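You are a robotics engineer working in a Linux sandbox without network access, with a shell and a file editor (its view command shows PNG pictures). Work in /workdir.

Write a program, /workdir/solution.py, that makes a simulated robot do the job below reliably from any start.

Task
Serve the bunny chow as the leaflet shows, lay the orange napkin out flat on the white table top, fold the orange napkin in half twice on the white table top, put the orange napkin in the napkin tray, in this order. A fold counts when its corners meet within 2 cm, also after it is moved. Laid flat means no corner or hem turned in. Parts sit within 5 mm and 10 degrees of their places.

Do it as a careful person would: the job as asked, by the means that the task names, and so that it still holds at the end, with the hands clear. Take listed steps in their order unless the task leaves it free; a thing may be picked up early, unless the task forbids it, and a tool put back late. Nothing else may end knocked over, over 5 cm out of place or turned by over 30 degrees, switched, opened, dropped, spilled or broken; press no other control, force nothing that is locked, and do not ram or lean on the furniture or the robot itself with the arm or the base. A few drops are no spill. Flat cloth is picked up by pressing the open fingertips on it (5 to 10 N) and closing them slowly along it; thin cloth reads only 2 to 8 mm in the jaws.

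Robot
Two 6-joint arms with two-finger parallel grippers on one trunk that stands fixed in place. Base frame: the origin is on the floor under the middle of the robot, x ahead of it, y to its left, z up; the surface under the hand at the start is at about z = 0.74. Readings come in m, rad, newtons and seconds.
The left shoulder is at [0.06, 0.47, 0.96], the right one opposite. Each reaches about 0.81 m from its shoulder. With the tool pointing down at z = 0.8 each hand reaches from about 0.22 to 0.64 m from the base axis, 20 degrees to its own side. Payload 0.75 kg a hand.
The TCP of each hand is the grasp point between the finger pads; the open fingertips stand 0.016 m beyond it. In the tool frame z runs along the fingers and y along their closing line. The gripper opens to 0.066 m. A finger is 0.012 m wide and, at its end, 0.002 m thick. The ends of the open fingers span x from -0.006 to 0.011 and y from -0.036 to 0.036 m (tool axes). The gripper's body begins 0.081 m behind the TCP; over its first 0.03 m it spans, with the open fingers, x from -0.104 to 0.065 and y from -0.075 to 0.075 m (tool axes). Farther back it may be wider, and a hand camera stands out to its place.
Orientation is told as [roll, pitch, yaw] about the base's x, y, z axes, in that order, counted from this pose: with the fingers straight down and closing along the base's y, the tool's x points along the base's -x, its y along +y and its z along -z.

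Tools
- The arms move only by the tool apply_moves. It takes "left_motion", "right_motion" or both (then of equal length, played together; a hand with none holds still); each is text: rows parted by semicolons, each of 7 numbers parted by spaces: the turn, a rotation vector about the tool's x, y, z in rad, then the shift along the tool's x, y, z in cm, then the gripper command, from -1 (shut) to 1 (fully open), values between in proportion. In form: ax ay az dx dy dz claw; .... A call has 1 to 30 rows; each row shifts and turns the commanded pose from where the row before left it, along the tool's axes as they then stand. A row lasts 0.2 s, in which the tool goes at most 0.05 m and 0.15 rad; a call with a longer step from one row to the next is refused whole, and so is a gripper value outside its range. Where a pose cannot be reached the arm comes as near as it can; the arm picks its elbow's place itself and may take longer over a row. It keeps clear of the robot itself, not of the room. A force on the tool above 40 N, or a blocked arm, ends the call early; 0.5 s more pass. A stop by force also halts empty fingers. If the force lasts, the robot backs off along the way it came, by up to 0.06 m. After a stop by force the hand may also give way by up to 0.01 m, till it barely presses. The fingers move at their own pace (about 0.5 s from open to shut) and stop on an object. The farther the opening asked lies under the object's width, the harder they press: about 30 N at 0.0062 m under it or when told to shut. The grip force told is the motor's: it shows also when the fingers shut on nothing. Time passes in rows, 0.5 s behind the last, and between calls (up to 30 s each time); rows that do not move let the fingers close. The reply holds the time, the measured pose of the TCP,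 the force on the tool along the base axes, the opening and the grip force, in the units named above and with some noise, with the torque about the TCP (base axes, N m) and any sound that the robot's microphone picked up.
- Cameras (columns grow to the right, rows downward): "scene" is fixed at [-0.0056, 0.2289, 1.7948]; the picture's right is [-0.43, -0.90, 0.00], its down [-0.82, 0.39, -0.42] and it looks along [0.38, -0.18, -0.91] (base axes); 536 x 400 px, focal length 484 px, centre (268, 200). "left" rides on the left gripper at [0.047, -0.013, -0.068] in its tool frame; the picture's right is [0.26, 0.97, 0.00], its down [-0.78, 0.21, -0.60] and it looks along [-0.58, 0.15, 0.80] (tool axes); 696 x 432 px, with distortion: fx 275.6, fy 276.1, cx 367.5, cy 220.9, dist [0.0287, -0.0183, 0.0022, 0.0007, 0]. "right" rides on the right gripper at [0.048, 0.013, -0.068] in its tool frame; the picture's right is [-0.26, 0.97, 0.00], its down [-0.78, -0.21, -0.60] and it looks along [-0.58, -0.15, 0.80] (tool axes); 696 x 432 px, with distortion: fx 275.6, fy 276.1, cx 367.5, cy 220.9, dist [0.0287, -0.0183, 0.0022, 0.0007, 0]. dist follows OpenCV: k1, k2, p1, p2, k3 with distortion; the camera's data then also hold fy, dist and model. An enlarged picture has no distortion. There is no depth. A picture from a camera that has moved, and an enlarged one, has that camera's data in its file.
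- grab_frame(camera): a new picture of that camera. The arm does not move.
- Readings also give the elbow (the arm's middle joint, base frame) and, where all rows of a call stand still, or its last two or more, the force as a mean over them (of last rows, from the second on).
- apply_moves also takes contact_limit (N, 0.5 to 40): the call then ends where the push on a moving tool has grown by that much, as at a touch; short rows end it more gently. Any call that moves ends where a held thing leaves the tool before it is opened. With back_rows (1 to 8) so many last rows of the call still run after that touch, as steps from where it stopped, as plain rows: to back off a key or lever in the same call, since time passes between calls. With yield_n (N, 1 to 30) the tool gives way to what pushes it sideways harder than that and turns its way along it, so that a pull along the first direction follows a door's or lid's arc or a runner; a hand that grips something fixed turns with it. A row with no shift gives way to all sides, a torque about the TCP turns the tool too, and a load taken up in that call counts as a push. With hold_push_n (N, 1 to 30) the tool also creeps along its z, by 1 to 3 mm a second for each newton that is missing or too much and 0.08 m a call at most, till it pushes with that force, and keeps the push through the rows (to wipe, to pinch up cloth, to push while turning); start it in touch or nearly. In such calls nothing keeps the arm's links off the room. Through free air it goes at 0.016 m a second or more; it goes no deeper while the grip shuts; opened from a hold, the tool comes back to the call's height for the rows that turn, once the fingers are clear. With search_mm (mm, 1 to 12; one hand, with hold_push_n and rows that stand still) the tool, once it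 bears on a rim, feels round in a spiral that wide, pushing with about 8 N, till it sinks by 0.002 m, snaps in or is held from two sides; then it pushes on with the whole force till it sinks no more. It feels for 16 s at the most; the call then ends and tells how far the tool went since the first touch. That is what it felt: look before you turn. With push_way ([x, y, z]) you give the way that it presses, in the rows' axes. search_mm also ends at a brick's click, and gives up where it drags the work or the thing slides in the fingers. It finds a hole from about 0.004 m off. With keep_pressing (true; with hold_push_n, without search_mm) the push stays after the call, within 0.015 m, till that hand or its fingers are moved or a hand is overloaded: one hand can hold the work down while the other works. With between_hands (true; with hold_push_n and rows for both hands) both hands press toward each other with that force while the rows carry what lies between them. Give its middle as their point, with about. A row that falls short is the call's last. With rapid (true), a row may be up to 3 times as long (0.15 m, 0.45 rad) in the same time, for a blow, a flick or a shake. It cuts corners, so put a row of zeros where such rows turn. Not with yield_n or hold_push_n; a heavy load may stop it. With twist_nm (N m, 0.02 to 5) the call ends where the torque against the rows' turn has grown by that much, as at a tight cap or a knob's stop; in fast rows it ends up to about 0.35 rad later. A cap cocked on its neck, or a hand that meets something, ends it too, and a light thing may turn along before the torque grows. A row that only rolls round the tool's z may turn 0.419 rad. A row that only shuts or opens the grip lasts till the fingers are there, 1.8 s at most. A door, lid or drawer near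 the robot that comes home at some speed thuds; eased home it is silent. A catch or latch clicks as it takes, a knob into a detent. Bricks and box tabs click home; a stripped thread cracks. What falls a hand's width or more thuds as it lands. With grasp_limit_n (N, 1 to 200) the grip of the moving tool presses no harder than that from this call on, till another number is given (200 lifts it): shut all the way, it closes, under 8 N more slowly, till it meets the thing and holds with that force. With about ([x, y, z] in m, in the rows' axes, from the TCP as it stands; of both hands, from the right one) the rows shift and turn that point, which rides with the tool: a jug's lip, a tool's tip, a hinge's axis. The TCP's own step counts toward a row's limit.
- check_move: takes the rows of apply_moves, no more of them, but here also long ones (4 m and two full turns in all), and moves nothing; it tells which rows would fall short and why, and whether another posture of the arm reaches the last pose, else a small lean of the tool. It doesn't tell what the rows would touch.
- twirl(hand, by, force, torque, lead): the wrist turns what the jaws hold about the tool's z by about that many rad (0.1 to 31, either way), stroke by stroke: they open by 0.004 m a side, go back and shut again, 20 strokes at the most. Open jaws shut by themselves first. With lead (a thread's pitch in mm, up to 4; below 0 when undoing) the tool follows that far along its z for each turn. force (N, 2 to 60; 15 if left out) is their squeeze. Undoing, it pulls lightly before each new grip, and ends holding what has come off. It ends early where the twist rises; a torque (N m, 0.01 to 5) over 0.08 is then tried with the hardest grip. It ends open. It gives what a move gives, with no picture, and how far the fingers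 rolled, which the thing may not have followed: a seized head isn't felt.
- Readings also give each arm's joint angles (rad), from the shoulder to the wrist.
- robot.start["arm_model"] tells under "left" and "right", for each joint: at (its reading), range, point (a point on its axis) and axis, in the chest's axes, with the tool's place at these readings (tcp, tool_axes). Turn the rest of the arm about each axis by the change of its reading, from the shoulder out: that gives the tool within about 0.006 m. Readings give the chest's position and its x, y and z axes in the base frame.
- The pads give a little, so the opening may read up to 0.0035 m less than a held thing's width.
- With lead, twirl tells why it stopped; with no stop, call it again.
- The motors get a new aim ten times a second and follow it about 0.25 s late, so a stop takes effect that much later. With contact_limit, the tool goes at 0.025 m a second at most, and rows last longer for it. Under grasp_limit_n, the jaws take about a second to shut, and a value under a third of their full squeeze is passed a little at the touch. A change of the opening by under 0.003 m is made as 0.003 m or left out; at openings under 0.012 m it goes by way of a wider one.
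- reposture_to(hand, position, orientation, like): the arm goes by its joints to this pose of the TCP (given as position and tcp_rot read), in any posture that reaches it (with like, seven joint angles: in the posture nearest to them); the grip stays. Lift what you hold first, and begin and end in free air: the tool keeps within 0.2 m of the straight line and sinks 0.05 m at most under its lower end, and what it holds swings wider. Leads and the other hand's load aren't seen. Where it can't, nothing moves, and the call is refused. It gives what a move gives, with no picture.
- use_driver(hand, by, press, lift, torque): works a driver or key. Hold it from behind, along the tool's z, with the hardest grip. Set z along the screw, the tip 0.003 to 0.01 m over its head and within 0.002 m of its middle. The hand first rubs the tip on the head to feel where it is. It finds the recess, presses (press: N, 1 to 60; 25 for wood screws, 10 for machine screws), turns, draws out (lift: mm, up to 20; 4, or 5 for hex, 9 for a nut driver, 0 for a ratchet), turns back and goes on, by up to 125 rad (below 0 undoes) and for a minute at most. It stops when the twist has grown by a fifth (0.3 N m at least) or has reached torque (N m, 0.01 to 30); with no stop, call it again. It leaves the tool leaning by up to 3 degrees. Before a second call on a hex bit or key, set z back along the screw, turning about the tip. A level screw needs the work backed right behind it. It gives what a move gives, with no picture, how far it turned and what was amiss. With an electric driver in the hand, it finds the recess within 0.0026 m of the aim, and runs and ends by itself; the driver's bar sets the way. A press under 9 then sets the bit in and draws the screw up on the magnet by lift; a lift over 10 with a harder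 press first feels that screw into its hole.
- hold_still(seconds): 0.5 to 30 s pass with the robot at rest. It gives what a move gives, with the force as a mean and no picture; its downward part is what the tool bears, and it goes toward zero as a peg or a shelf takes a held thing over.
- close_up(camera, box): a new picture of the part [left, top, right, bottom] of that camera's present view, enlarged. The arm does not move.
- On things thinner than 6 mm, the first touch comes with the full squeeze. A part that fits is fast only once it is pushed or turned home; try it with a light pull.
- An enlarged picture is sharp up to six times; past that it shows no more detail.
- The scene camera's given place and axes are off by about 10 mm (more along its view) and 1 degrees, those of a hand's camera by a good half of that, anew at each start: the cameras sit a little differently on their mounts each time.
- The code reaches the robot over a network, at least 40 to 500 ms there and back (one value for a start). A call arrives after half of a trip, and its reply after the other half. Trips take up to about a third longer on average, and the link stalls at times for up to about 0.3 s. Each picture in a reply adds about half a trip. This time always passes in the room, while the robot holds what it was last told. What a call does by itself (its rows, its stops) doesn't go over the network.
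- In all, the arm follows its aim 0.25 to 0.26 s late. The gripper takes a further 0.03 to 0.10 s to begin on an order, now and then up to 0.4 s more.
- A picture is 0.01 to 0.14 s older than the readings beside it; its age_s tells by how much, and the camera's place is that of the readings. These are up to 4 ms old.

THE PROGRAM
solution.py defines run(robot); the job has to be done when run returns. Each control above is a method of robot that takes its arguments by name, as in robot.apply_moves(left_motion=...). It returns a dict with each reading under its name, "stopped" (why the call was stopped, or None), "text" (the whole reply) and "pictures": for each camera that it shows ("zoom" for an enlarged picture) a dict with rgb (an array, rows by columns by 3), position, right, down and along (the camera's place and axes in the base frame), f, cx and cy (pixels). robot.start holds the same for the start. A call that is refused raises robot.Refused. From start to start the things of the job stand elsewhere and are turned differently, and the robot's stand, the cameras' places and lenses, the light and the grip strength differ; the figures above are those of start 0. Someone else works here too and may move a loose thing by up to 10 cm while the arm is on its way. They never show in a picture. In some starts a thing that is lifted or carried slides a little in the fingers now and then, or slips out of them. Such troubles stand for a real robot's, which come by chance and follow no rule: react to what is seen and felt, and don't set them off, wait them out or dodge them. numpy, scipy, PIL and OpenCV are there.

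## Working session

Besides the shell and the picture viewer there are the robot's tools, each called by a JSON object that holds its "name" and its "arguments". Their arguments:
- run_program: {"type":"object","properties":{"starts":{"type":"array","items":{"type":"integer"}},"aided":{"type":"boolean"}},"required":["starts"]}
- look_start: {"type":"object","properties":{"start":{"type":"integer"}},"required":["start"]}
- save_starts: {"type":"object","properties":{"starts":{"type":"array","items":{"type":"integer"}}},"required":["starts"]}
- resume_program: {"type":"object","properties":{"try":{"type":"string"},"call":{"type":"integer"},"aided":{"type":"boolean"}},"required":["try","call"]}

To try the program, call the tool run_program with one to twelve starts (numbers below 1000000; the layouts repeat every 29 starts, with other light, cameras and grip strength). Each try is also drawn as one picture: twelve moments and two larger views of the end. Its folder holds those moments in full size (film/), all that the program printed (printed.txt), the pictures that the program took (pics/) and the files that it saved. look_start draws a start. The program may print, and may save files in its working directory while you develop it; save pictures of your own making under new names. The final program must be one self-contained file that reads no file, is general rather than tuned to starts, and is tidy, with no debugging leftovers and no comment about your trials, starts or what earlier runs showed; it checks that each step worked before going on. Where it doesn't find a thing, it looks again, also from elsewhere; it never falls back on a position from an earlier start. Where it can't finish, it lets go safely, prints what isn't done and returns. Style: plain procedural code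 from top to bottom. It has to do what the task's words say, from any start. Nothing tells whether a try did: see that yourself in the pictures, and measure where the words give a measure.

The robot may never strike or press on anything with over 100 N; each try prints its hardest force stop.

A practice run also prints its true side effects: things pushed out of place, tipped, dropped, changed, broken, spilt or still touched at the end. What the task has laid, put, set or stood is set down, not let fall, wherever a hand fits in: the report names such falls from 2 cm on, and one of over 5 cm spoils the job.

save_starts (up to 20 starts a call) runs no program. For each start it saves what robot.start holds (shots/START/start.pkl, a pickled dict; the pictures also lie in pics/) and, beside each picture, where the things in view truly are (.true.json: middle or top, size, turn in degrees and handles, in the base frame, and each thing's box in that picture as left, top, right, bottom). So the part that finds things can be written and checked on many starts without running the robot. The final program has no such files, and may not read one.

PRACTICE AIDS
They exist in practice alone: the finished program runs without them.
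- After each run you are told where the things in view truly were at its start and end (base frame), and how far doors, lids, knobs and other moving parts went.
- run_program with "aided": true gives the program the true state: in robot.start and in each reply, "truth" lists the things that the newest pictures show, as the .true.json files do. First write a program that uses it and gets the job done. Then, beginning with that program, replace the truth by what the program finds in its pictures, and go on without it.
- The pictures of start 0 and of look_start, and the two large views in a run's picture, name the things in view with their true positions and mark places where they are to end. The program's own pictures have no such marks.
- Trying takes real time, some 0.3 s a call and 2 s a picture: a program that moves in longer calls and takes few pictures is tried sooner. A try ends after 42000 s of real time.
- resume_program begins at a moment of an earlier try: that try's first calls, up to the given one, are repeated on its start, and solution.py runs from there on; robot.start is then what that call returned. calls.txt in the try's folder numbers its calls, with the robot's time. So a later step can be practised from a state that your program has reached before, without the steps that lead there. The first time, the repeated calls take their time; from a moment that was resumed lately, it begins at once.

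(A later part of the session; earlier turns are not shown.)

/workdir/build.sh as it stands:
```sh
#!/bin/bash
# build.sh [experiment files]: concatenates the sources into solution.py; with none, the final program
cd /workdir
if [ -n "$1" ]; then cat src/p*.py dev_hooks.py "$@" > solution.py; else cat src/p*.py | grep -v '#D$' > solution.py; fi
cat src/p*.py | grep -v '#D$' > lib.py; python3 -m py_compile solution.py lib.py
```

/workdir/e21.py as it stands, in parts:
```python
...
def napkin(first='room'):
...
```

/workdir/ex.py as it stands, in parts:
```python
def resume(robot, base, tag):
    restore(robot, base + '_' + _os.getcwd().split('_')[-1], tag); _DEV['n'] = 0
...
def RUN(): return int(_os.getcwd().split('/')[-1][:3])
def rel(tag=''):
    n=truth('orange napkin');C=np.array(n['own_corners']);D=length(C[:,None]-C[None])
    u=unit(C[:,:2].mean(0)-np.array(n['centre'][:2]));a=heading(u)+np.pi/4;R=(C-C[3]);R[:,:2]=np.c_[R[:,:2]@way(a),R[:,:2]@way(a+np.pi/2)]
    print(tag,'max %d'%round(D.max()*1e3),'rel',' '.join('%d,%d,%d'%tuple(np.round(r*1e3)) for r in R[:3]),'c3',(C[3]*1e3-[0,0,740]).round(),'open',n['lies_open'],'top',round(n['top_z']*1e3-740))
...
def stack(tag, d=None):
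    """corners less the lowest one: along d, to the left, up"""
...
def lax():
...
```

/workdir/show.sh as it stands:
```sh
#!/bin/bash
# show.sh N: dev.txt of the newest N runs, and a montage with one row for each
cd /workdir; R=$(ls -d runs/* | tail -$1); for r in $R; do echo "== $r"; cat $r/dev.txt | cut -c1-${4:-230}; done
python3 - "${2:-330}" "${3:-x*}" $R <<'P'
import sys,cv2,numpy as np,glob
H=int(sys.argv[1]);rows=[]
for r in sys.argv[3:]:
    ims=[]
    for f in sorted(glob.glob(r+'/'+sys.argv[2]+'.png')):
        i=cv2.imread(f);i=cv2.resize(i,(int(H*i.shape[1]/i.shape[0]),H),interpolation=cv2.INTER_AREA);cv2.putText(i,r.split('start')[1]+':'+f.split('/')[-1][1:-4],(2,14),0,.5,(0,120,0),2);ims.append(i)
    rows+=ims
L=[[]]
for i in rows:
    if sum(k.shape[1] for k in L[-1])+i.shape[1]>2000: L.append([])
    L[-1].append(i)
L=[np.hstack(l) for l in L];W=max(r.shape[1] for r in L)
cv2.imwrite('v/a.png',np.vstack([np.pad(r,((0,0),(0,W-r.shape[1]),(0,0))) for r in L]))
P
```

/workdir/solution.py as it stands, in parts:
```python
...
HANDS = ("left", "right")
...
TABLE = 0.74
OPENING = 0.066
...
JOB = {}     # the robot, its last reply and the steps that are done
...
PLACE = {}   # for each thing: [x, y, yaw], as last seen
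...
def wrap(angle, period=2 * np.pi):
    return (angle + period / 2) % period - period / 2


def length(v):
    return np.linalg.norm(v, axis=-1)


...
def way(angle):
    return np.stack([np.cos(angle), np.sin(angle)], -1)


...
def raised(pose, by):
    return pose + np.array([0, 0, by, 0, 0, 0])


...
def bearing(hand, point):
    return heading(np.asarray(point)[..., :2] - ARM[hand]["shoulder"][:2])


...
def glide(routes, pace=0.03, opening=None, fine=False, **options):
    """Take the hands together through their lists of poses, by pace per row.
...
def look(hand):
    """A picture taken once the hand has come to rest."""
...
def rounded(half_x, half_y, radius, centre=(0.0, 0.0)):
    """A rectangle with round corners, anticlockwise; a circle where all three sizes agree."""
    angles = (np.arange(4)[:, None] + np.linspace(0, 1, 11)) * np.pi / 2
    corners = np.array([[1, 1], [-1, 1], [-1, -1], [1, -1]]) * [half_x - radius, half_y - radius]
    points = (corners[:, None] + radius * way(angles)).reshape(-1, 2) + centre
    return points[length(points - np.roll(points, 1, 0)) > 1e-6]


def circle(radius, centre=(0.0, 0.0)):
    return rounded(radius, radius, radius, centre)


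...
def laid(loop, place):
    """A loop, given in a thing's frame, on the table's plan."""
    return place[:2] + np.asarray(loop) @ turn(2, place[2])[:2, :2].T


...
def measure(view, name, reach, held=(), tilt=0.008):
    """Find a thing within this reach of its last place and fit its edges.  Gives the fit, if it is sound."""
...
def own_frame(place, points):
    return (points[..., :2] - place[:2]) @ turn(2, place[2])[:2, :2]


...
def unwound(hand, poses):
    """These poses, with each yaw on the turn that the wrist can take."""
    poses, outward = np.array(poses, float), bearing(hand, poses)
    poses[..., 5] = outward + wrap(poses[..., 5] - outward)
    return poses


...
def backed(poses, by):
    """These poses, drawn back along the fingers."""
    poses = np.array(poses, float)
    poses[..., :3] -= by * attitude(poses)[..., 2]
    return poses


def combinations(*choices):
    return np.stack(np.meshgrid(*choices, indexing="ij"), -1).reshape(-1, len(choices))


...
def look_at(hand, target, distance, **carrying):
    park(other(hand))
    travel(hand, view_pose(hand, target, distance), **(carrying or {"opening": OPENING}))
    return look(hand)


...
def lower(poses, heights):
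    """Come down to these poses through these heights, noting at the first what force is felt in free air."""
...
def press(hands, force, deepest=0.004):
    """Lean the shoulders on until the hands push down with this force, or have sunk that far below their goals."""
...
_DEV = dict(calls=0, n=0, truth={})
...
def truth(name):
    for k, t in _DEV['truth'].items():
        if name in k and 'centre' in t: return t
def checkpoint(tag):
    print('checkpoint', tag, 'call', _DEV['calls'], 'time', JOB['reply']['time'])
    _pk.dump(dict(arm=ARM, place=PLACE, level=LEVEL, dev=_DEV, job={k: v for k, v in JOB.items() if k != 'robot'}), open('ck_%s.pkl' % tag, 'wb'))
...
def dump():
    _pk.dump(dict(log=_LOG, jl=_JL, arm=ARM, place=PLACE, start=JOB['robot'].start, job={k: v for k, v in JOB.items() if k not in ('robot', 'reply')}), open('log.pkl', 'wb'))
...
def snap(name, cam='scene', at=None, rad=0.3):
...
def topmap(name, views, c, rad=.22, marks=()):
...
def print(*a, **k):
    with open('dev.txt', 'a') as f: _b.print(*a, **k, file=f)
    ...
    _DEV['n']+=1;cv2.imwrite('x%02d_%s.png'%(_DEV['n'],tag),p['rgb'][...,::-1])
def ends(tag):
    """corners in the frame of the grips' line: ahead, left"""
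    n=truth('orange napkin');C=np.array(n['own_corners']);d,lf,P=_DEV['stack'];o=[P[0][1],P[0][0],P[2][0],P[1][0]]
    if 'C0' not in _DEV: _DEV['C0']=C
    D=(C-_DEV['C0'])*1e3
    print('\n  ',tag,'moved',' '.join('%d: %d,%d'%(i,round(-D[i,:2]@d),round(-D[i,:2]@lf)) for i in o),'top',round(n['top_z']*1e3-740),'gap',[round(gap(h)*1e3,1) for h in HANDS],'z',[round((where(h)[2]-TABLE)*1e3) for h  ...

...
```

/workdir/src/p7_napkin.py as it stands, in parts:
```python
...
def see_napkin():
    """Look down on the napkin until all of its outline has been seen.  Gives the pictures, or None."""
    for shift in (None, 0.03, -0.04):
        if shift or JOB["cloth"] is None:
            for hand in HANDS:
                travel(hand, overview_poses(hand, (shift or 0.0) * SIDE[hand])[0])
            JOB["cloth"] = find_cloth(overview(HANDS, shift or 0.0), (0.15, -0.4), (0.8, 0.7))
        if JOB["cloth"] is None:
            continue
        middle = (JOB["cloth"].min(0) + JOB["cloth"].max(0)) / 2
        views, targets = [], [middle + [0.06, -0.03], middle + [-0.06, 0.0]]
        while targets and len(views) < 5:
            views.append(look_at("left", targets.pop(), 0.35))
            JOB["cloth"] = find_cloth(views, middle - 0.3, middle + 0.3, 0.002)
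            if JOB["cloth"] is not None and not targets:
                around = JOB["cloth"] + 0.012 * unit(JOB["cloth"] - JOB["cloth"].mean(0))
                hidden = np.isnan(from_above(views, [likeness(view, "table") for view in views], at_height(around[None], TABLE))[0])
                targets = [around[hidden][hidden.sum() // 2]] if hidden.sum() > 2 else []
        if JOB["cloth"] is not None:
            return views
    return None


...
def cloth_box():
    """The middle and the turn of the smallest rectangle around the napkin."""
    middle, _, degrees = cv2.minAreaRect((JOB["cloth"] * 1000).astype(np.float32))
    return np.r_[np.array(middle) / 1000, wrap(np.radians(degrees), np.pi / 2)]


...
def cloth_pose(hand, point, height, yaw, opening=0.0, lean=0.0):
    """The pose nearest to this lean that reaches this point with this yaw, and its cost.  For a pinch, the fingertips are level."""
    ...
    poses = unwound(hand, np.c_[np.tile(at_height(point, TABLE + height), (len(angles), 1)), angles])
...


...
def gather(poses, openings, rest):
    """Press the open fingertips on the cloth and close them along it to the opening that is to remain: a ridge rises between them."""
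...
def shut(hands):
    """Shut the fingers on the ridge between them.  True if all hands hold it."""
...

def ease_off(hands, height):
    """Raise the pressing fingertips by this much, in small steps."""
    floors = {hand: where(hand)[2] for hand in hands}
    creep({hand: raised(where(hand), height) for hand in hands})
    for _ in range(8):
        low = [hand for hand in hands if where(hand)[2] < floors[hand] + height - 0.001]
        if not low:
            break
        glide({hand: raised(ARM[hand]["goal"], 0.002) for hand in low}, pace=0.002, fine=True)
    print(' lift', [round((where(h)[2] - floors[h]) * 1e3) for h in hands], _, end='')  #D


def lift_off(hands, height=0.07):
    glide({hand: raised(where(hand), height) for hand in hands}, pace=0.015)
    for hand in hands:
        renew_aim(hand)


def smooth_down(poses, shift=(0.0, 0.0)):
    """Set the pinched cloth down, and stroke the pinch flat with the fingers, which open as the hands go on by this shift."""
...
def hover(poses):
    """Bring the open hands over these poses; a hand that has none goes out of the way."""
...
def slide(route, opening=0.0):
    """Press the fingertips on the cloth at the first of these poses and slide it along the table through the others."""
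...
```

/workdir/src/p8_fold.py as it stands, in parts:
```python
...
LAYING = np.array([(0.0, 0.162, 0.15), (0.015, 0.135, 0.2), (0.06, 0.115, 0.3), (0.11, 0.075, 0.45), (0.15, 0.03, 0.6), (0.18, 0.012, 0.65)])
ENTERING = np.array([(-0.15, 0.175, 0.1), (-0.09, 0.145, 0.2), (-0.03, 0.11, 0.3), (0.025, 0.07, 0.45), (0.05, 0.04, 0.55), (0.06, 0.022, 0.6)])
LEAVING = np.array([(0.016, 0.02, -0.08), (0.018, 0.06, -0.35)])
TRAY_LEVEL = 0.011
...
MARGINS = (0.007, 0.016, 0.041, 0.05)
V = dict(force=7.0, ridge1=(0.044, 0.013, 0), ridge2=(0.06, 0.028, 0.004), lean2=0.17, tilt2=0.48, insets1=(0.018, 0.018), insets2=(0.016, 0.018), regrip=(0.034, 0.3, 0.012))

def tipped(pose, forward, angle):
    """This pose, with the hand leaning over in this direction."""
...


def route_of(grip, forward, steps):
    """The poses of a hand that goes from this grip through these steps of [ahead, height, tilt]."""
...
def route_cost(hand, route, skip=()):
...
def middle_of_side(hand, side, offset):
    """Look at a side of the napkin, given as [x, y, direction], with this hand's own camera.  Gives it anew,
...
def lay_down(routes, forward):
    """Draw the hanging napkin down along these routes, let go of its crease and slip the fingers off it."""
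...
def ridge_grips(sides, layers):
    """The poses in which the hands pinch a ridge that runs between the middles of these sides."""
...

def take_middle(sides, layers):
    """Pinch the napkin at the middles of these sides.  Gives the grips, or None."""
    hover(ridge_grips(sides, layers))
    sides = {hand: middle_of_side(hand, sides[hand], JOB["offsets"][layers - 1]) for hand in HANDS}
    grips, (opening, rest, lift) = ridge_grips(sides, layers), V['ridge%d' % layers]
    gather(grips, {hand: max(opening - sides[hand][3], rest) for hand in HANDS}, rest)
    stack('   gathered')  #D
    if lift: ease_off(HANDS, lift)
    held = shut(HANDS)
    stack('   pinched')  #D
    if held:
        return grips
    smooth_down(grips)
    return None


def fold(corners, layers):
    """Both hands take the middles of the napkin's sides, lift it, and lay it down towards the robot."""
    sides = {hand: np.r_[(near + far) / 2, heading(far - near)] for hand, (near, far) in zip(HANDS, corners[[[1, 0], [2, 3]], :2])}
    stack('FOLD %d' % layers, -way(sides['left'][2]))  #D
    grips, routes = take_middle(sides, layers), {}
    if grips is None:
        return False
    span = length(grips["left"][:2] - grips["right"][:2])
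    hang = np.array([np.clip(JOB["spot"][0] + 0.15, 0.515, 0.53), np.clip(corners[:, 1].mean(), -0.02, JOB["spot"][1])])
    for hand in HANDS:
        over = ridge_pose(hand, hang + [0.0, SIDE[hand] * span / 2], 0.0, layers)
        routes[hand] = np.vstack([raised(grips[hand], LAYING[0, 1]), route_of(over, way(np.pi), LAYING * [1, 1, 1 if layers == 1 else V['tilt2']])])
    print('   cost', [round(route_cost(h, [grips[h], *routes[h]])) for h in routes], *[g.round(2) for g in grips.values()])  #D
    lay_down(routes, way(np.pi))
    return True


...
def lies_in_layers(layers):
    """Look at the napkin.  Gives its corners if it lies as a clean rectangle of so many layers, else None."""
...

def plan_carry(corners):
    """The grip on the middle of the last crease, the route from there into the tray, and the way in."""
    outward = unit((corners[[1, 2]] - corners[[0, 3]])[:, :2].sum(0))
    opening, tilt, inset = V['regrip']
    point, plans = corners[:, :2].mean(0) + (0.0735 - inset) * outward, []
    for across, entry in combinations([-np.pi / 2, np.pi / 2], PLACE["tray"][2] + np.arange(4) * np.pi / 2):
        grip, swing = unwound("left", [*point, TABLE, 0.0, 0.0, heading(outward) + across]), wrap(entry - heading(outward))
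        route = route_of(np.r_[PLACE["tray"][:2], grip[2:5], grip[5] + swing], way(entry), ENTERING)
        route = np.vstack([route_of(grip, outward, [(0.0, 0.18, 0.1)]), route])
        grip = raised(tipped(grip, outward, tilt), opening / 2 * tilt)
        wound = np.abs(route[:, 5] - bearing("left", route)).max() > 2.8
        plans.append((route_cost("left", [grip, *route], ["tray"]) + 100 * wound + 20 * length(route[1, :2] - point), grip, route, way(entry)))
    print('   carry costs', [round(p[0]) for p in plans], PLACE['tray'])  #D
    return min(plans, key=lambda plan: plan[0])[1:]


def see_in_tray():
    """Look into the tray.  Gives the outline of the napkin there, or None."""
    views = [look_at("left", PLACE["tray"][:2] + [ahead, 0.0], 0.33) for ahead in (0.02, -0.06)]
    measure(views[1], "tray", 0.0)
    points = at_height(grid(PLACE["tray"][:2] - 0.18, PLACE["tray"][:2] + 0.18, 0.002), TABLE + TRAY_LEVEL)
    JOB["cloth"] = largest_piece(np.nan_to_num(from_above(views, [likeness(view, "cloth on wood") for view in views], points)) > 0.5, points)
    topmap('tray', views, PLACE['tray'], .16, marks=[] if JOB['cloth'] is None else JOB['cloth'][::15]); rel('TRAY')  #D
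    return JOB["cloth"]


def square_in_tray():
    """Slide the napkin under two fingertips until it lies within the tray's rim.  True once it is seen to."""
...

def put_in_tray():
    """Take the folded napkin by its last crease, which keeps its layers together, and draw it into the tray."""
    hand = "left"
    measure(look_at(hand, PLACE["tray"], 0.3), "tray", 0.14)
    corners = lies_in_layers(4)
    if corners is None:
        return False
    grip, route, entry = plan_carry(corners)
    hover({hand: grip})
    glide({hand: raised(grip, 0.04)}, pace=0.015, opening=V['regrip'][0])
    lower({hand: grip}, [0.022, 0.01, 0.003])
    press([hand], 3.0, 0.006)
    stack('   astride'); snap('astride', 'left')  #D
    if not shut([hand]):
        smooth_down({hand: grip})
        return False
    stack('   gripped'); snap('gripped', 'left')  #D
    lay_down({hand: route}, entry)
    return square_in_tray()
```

View /workdir/v/a.png

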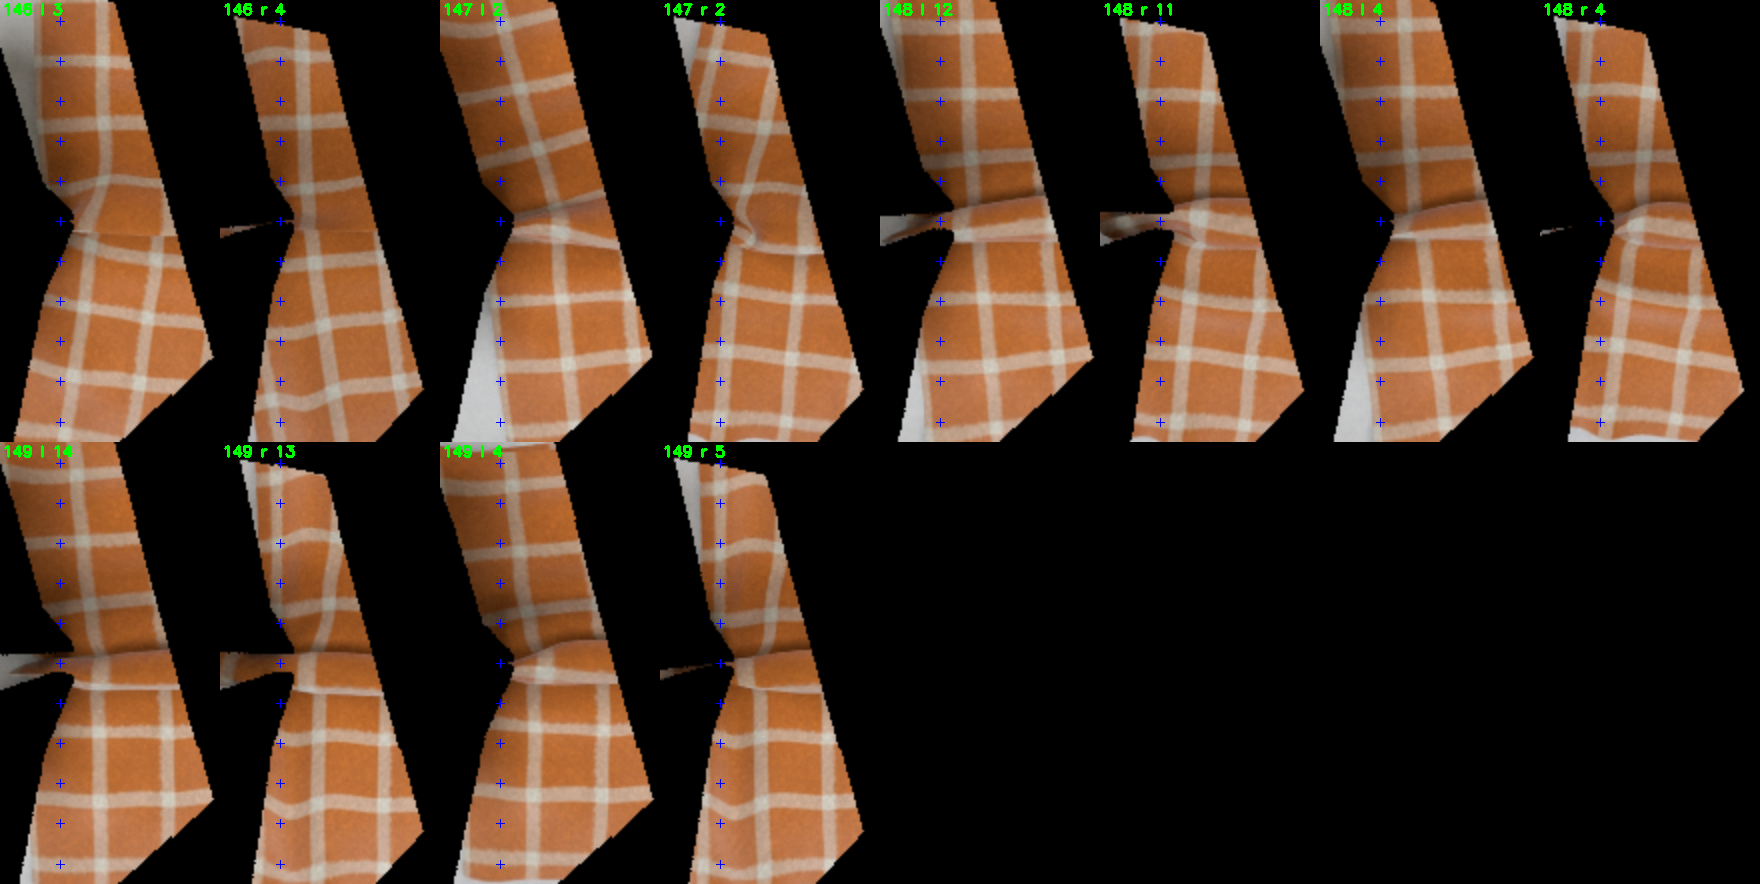

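```bash
cd /workdir && cp -r src src_bak_0300 && python3 - <<'P'
s=open('src/p8_fold.py').read()
a=s.index('ENTERING =');b=s.index('LEAVING =')
s=s[:a]+"ENTERING = np.array([(-0.132, 0.03, 0.4), (-0.118, 0.065, 0.35), (-0.08, 0.08, 0.35), (0.0, 0.062, 0.45), (0.04, 0.042, 0.55), (0.062, 0.026, 0.6)])\n"+s[b:]
a=s.index('V = dict');b=s.index('\n',a)
s=s[:a]+"""# For one layer and for two, the stages in which a ridge is gathered: the length of cloth between the fingers, and the opening that remains.
RIDGES = {1: ((0.044, 0.013),), 2: ((0.06, 0.034), (0.086, 0.013))}
V = dict(force=7.0, lean2=0.17, tilt2=0.48, insets1=(0.018, 0.018), insets2=(0.016, 0.018), regrip=(0.034, 0.5, 0.008))"""+s[b:]
a=s.index('def take_middle');b=s.index('def fold(')
s=s[:a]+'''def take_middle(sides, layers):
    """Pinch the napkin at the middles of these sides.  Gives the grips, or None."""
    hover(ridge_grips(sides, layers))
    ends('start')  #D
    for stage, (span, rest) in enumerate(RIDGES[layers]):
        if stage:
            glide({hand: raised(backed(grips[hand], 0.06), 0.025) for hand in HANDS}, pace=0.015)
        sides = {hand: middle_of_side(hand, sides[hand], JOB["offsets"][layers - 1]) for hand in HANDS}
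        grips = ridge_grips(sides, layers)
        gather(grips, {hand: np.clip(span - sides[hand][3], rest, OPENING) for hand in HANDS}, rest)
        ends('gathered')  #D
    held = shut(HANDS)
    ends('pinched'); JOB['tag'] = 'pinch%d' % layers; [look(h) for h in HANDS]; JOB['tag'] = None  #D
    if held:
        return grips
    smooth_down(grips)
    return None


'''+s[b:]
s=s.replace("""        routes[hand] = np.vstack([raised(grips[hand], LAYING[0, 1]), route_of(over, way(np.pi), LAYING * [1, 1, 1 if layers == 1 else V['tilt2']])])
""","""        routes[hand] = np.vstack([raised(grips[hand], steps[0, 1]), route_of(over, way(np.pi), steps)])
""").replace("""    for hand in HANDS:
        over = ridge_pose""","""    steps = LAYING * ([1, 1, 1] if layers == 1 else [0.88, 0.9, V['tilt2']])
    for hand in HANDS:
        over = ridge_pose""")
a=s.index('def plan_carry');b=s.index('def see_in_tray')
s=s[:a]+'''def carry_route(crease, across):
    """The grip on the middle of a crease, given as [x, y, the way out], and the route from there into the tray."""
    opening, tilt, inset = V['regrip']
    grip = unwound("left", [*laid([-inset, 0.0], crease), TABLE, 0.0, 0.0, crease[2] + across])
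    entry = crease[2] + wrap(PLACE["tray"][2] - crease[2], np.pi / 2)
    route = route_of(np.r_[PLACE["tray"][:2], grip[2:5], grip[5] + entry - crease[2]], way(entry), ENTERING)
    route[:2, :2] += np.outer([1.0, 0.7], grip[:2] - route[0, :2])
    return np.vstack([raised(tipped(grip, way(crease[2]), tilt), opening / 2 * np.sin(tilt)), route])


def plan_entry(start):
    """Where the napkin that lies here is to lie beside the tray, and how the hand is turned against its crease."""
    plans = []
    for entry, across in combinations(PLACE["tray"][2] + np.arange(4) * np.pi / 2, [-np.pi / 2, np.pi / 2]):
        place = np.r_[PLACE["tray"][:2] - 0.205 * way(entry), start[2] + wrap(entry - start[2])]
        route = carry_route(np.r_[laid([0.074, 0.0], place), entry], across)
        cost = route_cost("left", route, ["tray"]) + 100 * (np.abs(route[:, 5] - bearing("left", route)).max() > 2.8)
        cost += 100 * (laid(rounded(0.074, 0.074, 0.0), place)[:, 0].min() < JOB["edge"] + 0.01) + 100 * (np.sin(entry) < 0.25)
        plans.append((cost + 20 * length(place[:2] - start[:2]), place, across))
    print('   carry costs', [round(p[0]) for p in plans], PLACE['tray'])  #D
    return min(plans, key=lambda plan: plan[0])[1:]


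def slide_folded(start, end):
    """Under the left hand's open fingertips, turn the folded napkin and slide it to this place."""
    turned = np.r_[start[:2] - max(own_frame(end, start[:2])[0], 0.0) * way(end[2]), end[2]]
    places = np.vstack([np.linspace(start, turned, 5), np.linspace(turned, end, int(length(end[:2] - turned[:2]) / 0.04) + 2)[1:]])
    plans = []
    for twist, aside in combinations(np.arange(4) * np.pi / 2, [0.0, -0.025]):
        poses = [cloth_pose("left", laid([-0.005, aside], place), 0.004, place[2] + twist, OPENING) for place in places]
        wound = np.abs(np.diff([pose[5] for pose, _ in poses])).max() > 1.5
        plans.append((sum(cost for _, cost in poses) + 1000 * wound - 40 * aside, [{"left": pose} for pose, _ in poses]))
    print('   slide costs', [round(p[0]) for p in plans], start, end)  #D
    slide(min(plans, key=lambda plan: plan[0])[1], OPENING)
    JOB["cloth"] = end[:2] + circle(0.07)


def see_crease(facing):
    """Look at the folded napkin.  Gives the middle of the edge that faces about this way as [x, y, the way out], or None."""
    views = see_napkin()
    if views is None:
        return None
    box = cloth_box()
    box[2] = facing + wrap(box[2] - facing, np.pi / 2)
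    ahead, aside = own_frame(box, JOB["cloth"]).T
    middle = (aside[ahead > 0.03].min() + aside[ahead > 0.03].max()) / 2
    rel('BESIDE'); topmap('beside', views, box[:2], .16)  #D
    return np.r_[laid([ahead[np.abs(aside - middle) < 0.02].max(), middle], box), box[2]]


'''+s[b:]
a=s.index('def put_in_tray')
s=s[:a]+'''def put_in_tray():
    """Slide the folded napkin to the tray's side, take it by its last crease and draw it in over the rim."""
    hand = "left"
    measure(look_at(hand, PLACE["tray"], 0.3), "tray", 0.14)
    corners = lies_in_layers(4)
    if corners is None:
        return False
    start = cloth_box() + [0.0, 0.0, np.pi]
    place, across = plan_entry(start)
    slide_folded(start, place)
    crease = see_crease(place[2])
    if crease is None:
        return False
    checkpoint('beside')  #D
    grip, *route = carry_route(crease, across)
    hover({hand: grip})
    glide({hand: raised(grip, 0.04)}, pace=0.015, opening=V['regrip'][0])
    lower({hand: grip}, [0.022, 0.01, 0.003])
    press([hand], 3.0, 0.006)
    stack('   astride'); snap('astride', 'left')  #D
    if not shut([hand]):
        smooth_down({hand: grip})
        return False
    stack('   gripped'); snap('gripped', 'left')  #D
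    lay_down({hand: np.array(route)}, way(place[2]))
    return square_in_tray()
'''
open('src/p8_fold.py','w').write(s)
s=open('src/p7_napkin.py').read()
a=s.index('def ease_off');b=s.index('def lift_off')
s=s[:a]+s[b:]
open('src/p7_napkin.py','w').write(s)
open('ex.py','a').write('''def ends(tag):
    n=truth('orange napkin');C=np.array(n['own_corners']);d,lf,P=_DEV['stack'];o=[P[0][1],P[0][0],P[2][0],P[1][0]] if len(P)==3 else [P[0][1],P[0][0],P[1][1],P[1][0]]
    if tag=='start': _DEV['C0']=C;return
    D=(C-_DEV['C0'])*1e3
    print('  ',tag,' '.join('%d: %d,%d'%(i,round(-D[i,:2]@d),round(-D[i,:2]@lf)) for i in o),'top',round(n['top_z']*1e3-740))
''')
P
cat > e51.py <<'E'
def run(robot):
    k = RUN() - 150
    resume(robot,['149','146'][k%2],'f2');lax()
    try:
        rel('F2');put_in_tray();checkpoint('tray')
    finally: dump()
E
./build.sh ex.py e51.py && python3 undef.py solution.py; grep -n "def laid\|def own_frame\|def awkwardness\|def outline" -A7 src/*.py | cut -c1-190 | head -50; tail -3 runs/149_start14/calls.txt | cut -c1-100; tail -3 runs/146_start14/calls.txt | cut -c1-100
```

```text
undefined []
src/p2_sight.py:298:def laid(loop, place):
src/p2_sight.py-299-    """A loop, given in a thing's frame, on the table's plan."""
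src/p2_sight.py-300-    return place[:2] + np.asarray(loop) @ turn(2, place[2])[:2, :2].T
src/p2_sight.py-301-
src/p2_sight.py-302-
src/p2_sight.py:303:def outline(name):
src/p2_sight.py-304-    return at_height(laid(FOOTPRINT[name], PLACE[name]), TABLE)
src/p2_sight.py-305-
src/p2_sight.py-306-
src/p2_sight.py-307-def place_of(fit):
src/p2_sight.py-308-    return np.r_[fit["origin"][:2], heading(fit["axes"][:, 0])]
src/p2_sight.py-309-
src/p2_sight.py-310-
--
src/p2_sight.py:396:def own_frame(place, points):
src/p2_sight.py-397-    return (points[..., :2] - place[:2]) @ turn(2, place[2])[:2, :2]
src/p2_sight.py-398-
src/p2_sight.py-399-
src/p2_sight.py-400-def distance_to(name, points):
src/p2_sight.py-401-    """How far these points lie beside a thing, and how far above it."""
src/p2_sight.py-402-    half_x, half_y, radius, height = SIZE[name]
src/p2_sight.py-403-    beyond = np.abs(own_frame(PLACE[name], points)) - [half_x - radius, half_y - radius]
--
src/p5_serve.py:107:def awkwardness(hand, poses, openings, skip):
src/p5_serve.py-108-    """The cost of working at these poses: 100 or more where they are out of reach or touch something."""
src/p5_serve.py-109-    cost = np.maximum(strain(hand, poses), strain(hand, backed(poses, HOVER)) / 2) + strain(hand, raised(poses, HOVER)) // 100 * 2
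src/p5_serve.py-110-    cost[cost >= 50] = 200.0
src/p5_serve.py-111-    for opening in np.unique(openings):
src/p5_serve.py-112-        these = (cost < 50) & (openings == opening)
src/p5_serve.py-113-        room = np.minimum(*(clearance(p[these], hand_points(opening), skip) for p in (poses, backed(poses, 0.025))))
src/p5_serve.py-114-        cost[these] += np.clip(1 - room / 0.014, 0, 9) ** 2 * 6 + 100 * (room < 0)
430 651.8 s apply_moves
431 653.4 s apply_moves
432 655.8 s apply_moves
425 649.2 s apply_moves
426 650.8 s apply_moves
427 653.0 s apply_moves
```

{"name": "resume_program", "arguments": {"try": "149_start14", "call": 432, "aided": true}}

```text
start 14: the program ran to its end; ended at 746 s after 53 calls; force stops 0; side effects: none; picture: runs/150_start14/film.png
truly, at the start (base frame, m): serving board middle [0.342, -0.11, 0.748], turned -89.0 degrees; curry-filled loaf middle [0.513, -0.287, 0.77], turned -31.0 degrees; bread plug middle [0.606, -0.083, 0.752], turned 174.0 degrees; sambal spoon middle [0.574, 0.01, 0.746], turned -164.0 degrees; carrot sambal dish middle [0.433, -0.435, 0.756], turned -149.0 degrees; chutney dish middle [0.612, -0.211, 0.756], turned -106.0 degrees; raita dish middle [0.633, -0.367, 0.756], turned -51.0 degrees; orange napkin middle [0.487, 0.172, 0.758], its own corners [[0.466, 0.178, 0.74], [0.434, 0.091, 0.757], [0.5, 0.05, 0.741], [0.572, 0.255, 0.741]], 31% lying open; white table top top [0.556, 0.04, 0.74], turned -90.0 degrees; tray top [0.516, 0.475, 0.745], turned -113.0 degrees
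truly, at the end (base frame, m): serving board middle [0.362, -0.278, 0.748], turned -85.0 degrees; curry-filled loaf middle [0.355, -0.216, 0.779], turned 95.0 degrees; bread plug middle [0.355, -0.215, 0.812], turned -85.0 degrees; sambal spoon middle [0.311, -0.321, 0.755], turned -83.0 degrees; carrot sambal dish middle [0.413, -0.285, 0.765], turned 125.0 degrees; chutney dish middle [0.418, -0.349, 0.765], turned -126.0 degrees; raita dish middle [0.361, -0.322, 0.765], turned -51.0 degrees; orange napkin middle [0.504, 0.471, 0.748], its own corners [[0.415, 0.427, 0.751], [0.413, 0.433, 0.748], [0.415, 0.434, 0.747], [0.413, 0.438, 0.751]], 26% lying open; white table top top [0.556, 0.04, 0.74], turned -90.0 degrees; tray top [0.519, 0.477, 0.745], turned -112.0 degrees; napkin tray middle [0.519, 0.477, 0.754], turned -112.0 degrees
```

{"name": "resume_program", "arguments": {"try": "146_start14", "call": 427, "aided": true}}

```text
start 14: the program ran to its end; ended at 745 s after 54 calls; force stops 0; side effects: none; picture: runs/151_start14/film.png
truly, at the start (base frame, m): serving board middle [0.342, -0.11, 0.748], turned -89.0 degrees; curry-filled loaf middle [0.513, -0.287, 0.77], turned -31.0 degrees; bread plug middle [0.606, -0.083, 0.752], turned 174.0 degrees; sambal spoon middle [0.574, 0.01, 0.746], turned -164.0 degrees; carrot sambal dish middle [0.433, -0.435, 0.756], turned -149.0 degrees; chutney dish middle [0.612, -0.211, 0.756], turned -106.0 degrees; raita dish middle [0.633, -0.367, 0.756], turned -51.0 degrees; orange napkin middle [0.487, 0.172, 0.758], its own corners [[0.466, 0.178, 0.74], [0.434, 0.091, 0.757], [0.5, 0.05, 0.741], [0.572, 0.255, 0.741]], 31% lying open; white table top top [0.556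, 0.04, 0.74], turned -90.0 degrees; tray top [0.516, 0.475, 0.745], turned -113.0 degrees
truly, at the end (base frame, m): serving board middle [0.362, -0.278, 0.748], turned -85.0 degrees; curry-filled loaf middle [0.355, -0.216, 0.779], turned 95.0 degrees; bread plug middle [0.355, -0.215, 0.812], turned -85.0 degrees; sambal spoon middle [0.311, -0.321, 0.755], turned -83.0 degrees; carrot sambal dish middle [0.413, -0.285, 0.765], turned 125.0 degrees; chutney dish middle [0.418, -0.349, 0.765], turned -126.0 degrees; raita dish middle [0.361, -0.322, 0.765], turned -51.0 degrees; orange napkin middle [0.507, 0.475, 0.748], its own corners [[0.411, 0.439, 0.746], [0.425, 0.428, 0.748], [0.425, 0.434, 0.747], [0.412, 0.442, 0.747]], 27% lying open; white table top top [0.556, 0.04, 0.74], turned -90.0 degrees; tray top [0.52, 0.474, 0.745], turned -112.0 degrees; napkin tray middle [0.52, 0.474, 0.754], turned -112.0 degrees
```

```bash
cd /workdir && ./show.sh 2 290 'x*' 170
```

```text
== runs/150_start14
F2 max 15 rel 11,10,1 3,10,-1 -2,11,-2 c3 [481. -61.   3.] open 0.26 top 26
L4 share 0.239 [0.59 0.34 0.79 0.  ] [-14.  -8.  -3.  -1.] 490,-49,4 482,-51,2 477,-51,1 481,-61,3 open 0.26 top 26 d01,12,23,30,02,13 [8, 5, 11, 15, 13, 10]
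   carry costs [6, 106, 10, 212, 1015, 114, 611, 611] [0.5232 0.4725 1.1641]
   slide costs [1202, 1203, 404, 406, 2, 4, 202, 203] [0.4124 0.0023 3.3102] [0.4421 0.2842 1.1641]
BESIDE max 14 rel 11,8,2 2,8,0 -2,9,-1 c3 [344. 253.   2.] open 0.26 top 23
checkpoint beside call 466 time 720.2
   astride 1>2: 2,4,1 0>2: 6,12,3 3>2: 9,-2,1 | z 1 top 23 max 14
 gap [(0.002, 33)] 0 [11]
   gripped 1>2: 2,4,1 0>2: 2,9,4 3>2: 6,-5,3 | z 2 top 19 max 15
   hang 1>2: 3,4,1 0>2: 2,10,3 3>2: 7,-4,3 | z 2 top 54 max 15
   low [19] [0.0018] 1>2: 3,2,1 0>2: 0,7,4 3>2: 3,-4,4 | z 7 top 23 max 11
   off 1>2: 2,1,1 0>2: 0,7,4 3>2: 2,-4,4 | z 7 top 23 max 11
TRAY max 11 rel 9,6,0 5,2,-3 3,3,-4 c3 [413. 438.  11.] open 0.26 top 23
   in tray [-0.009  0.011] -0.0 0.085
checkpoint tray call 485 time 745.6
== runs/151_start14
F2 max 19 rel 2,0,-1 3,19,-1 -8,15,-1 c3 [483. -75.   2.] open 0.26 top 18
L4 share 0.250 [0.42 0.31 0.95 0.79] [-5. -3. -3.  3.] 485,-75,1 485,-56,1 474,-60,1 483,-75,2 open 0.26 top 18 d01,12,23,30,02,13 [19, 12, 18, 2, 19, 19]
   carry costs [6, 106, 10, 212, 1015, 114, 611, 611] [0.5234 0.472  1.164 ]
   slide costs [1006, 1006, 404, 406, 3, 5, 202, 204] [ 0.4165 -0.0005  3.1572] [0.4423 0.2837 1.164 ]
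BESIDE max 19 rel 2,0,-1 3,19,-1 -7,15,-1 c3 [337. 248.   2.] open 0.27 top 19
checkpoint beside call 462 time 718.2
   astride 1>2: 1,11,0 0>2: 18,3,0 3>2: 17,1,1 | z 1 top 19 max 19
 gap [(0.0032, 33)] 0 [9]
   gripped 1>2: 1,11,1 0>2: 17,1,0 3>2: 16,-2,1 | z 1 top 16 max 20
   hang 1>2: 2,11,1 0>2: 17,1,0 3>2: 17,-2,1 | z 1 top 59 max 20
   low [21] [0.0022] 1>2: 0,5,1 0>2: 14,-7,0 3>2: 12,-10,0 | z 7 top 27 max 19
   off 1>2: 0,6,1 0>2: 14,-6,-1 3>2: 13,-9,0 | z 7 top 23 max 19
TRAY max 19 rel 3,0,-1 8,17,1 3,15,0 c3 [412. 442.   7.] open 0.27 top 23
   in tray [-0.002  0.008] 1.0 0.088
checkpoint tray call 481 time 744.9
```

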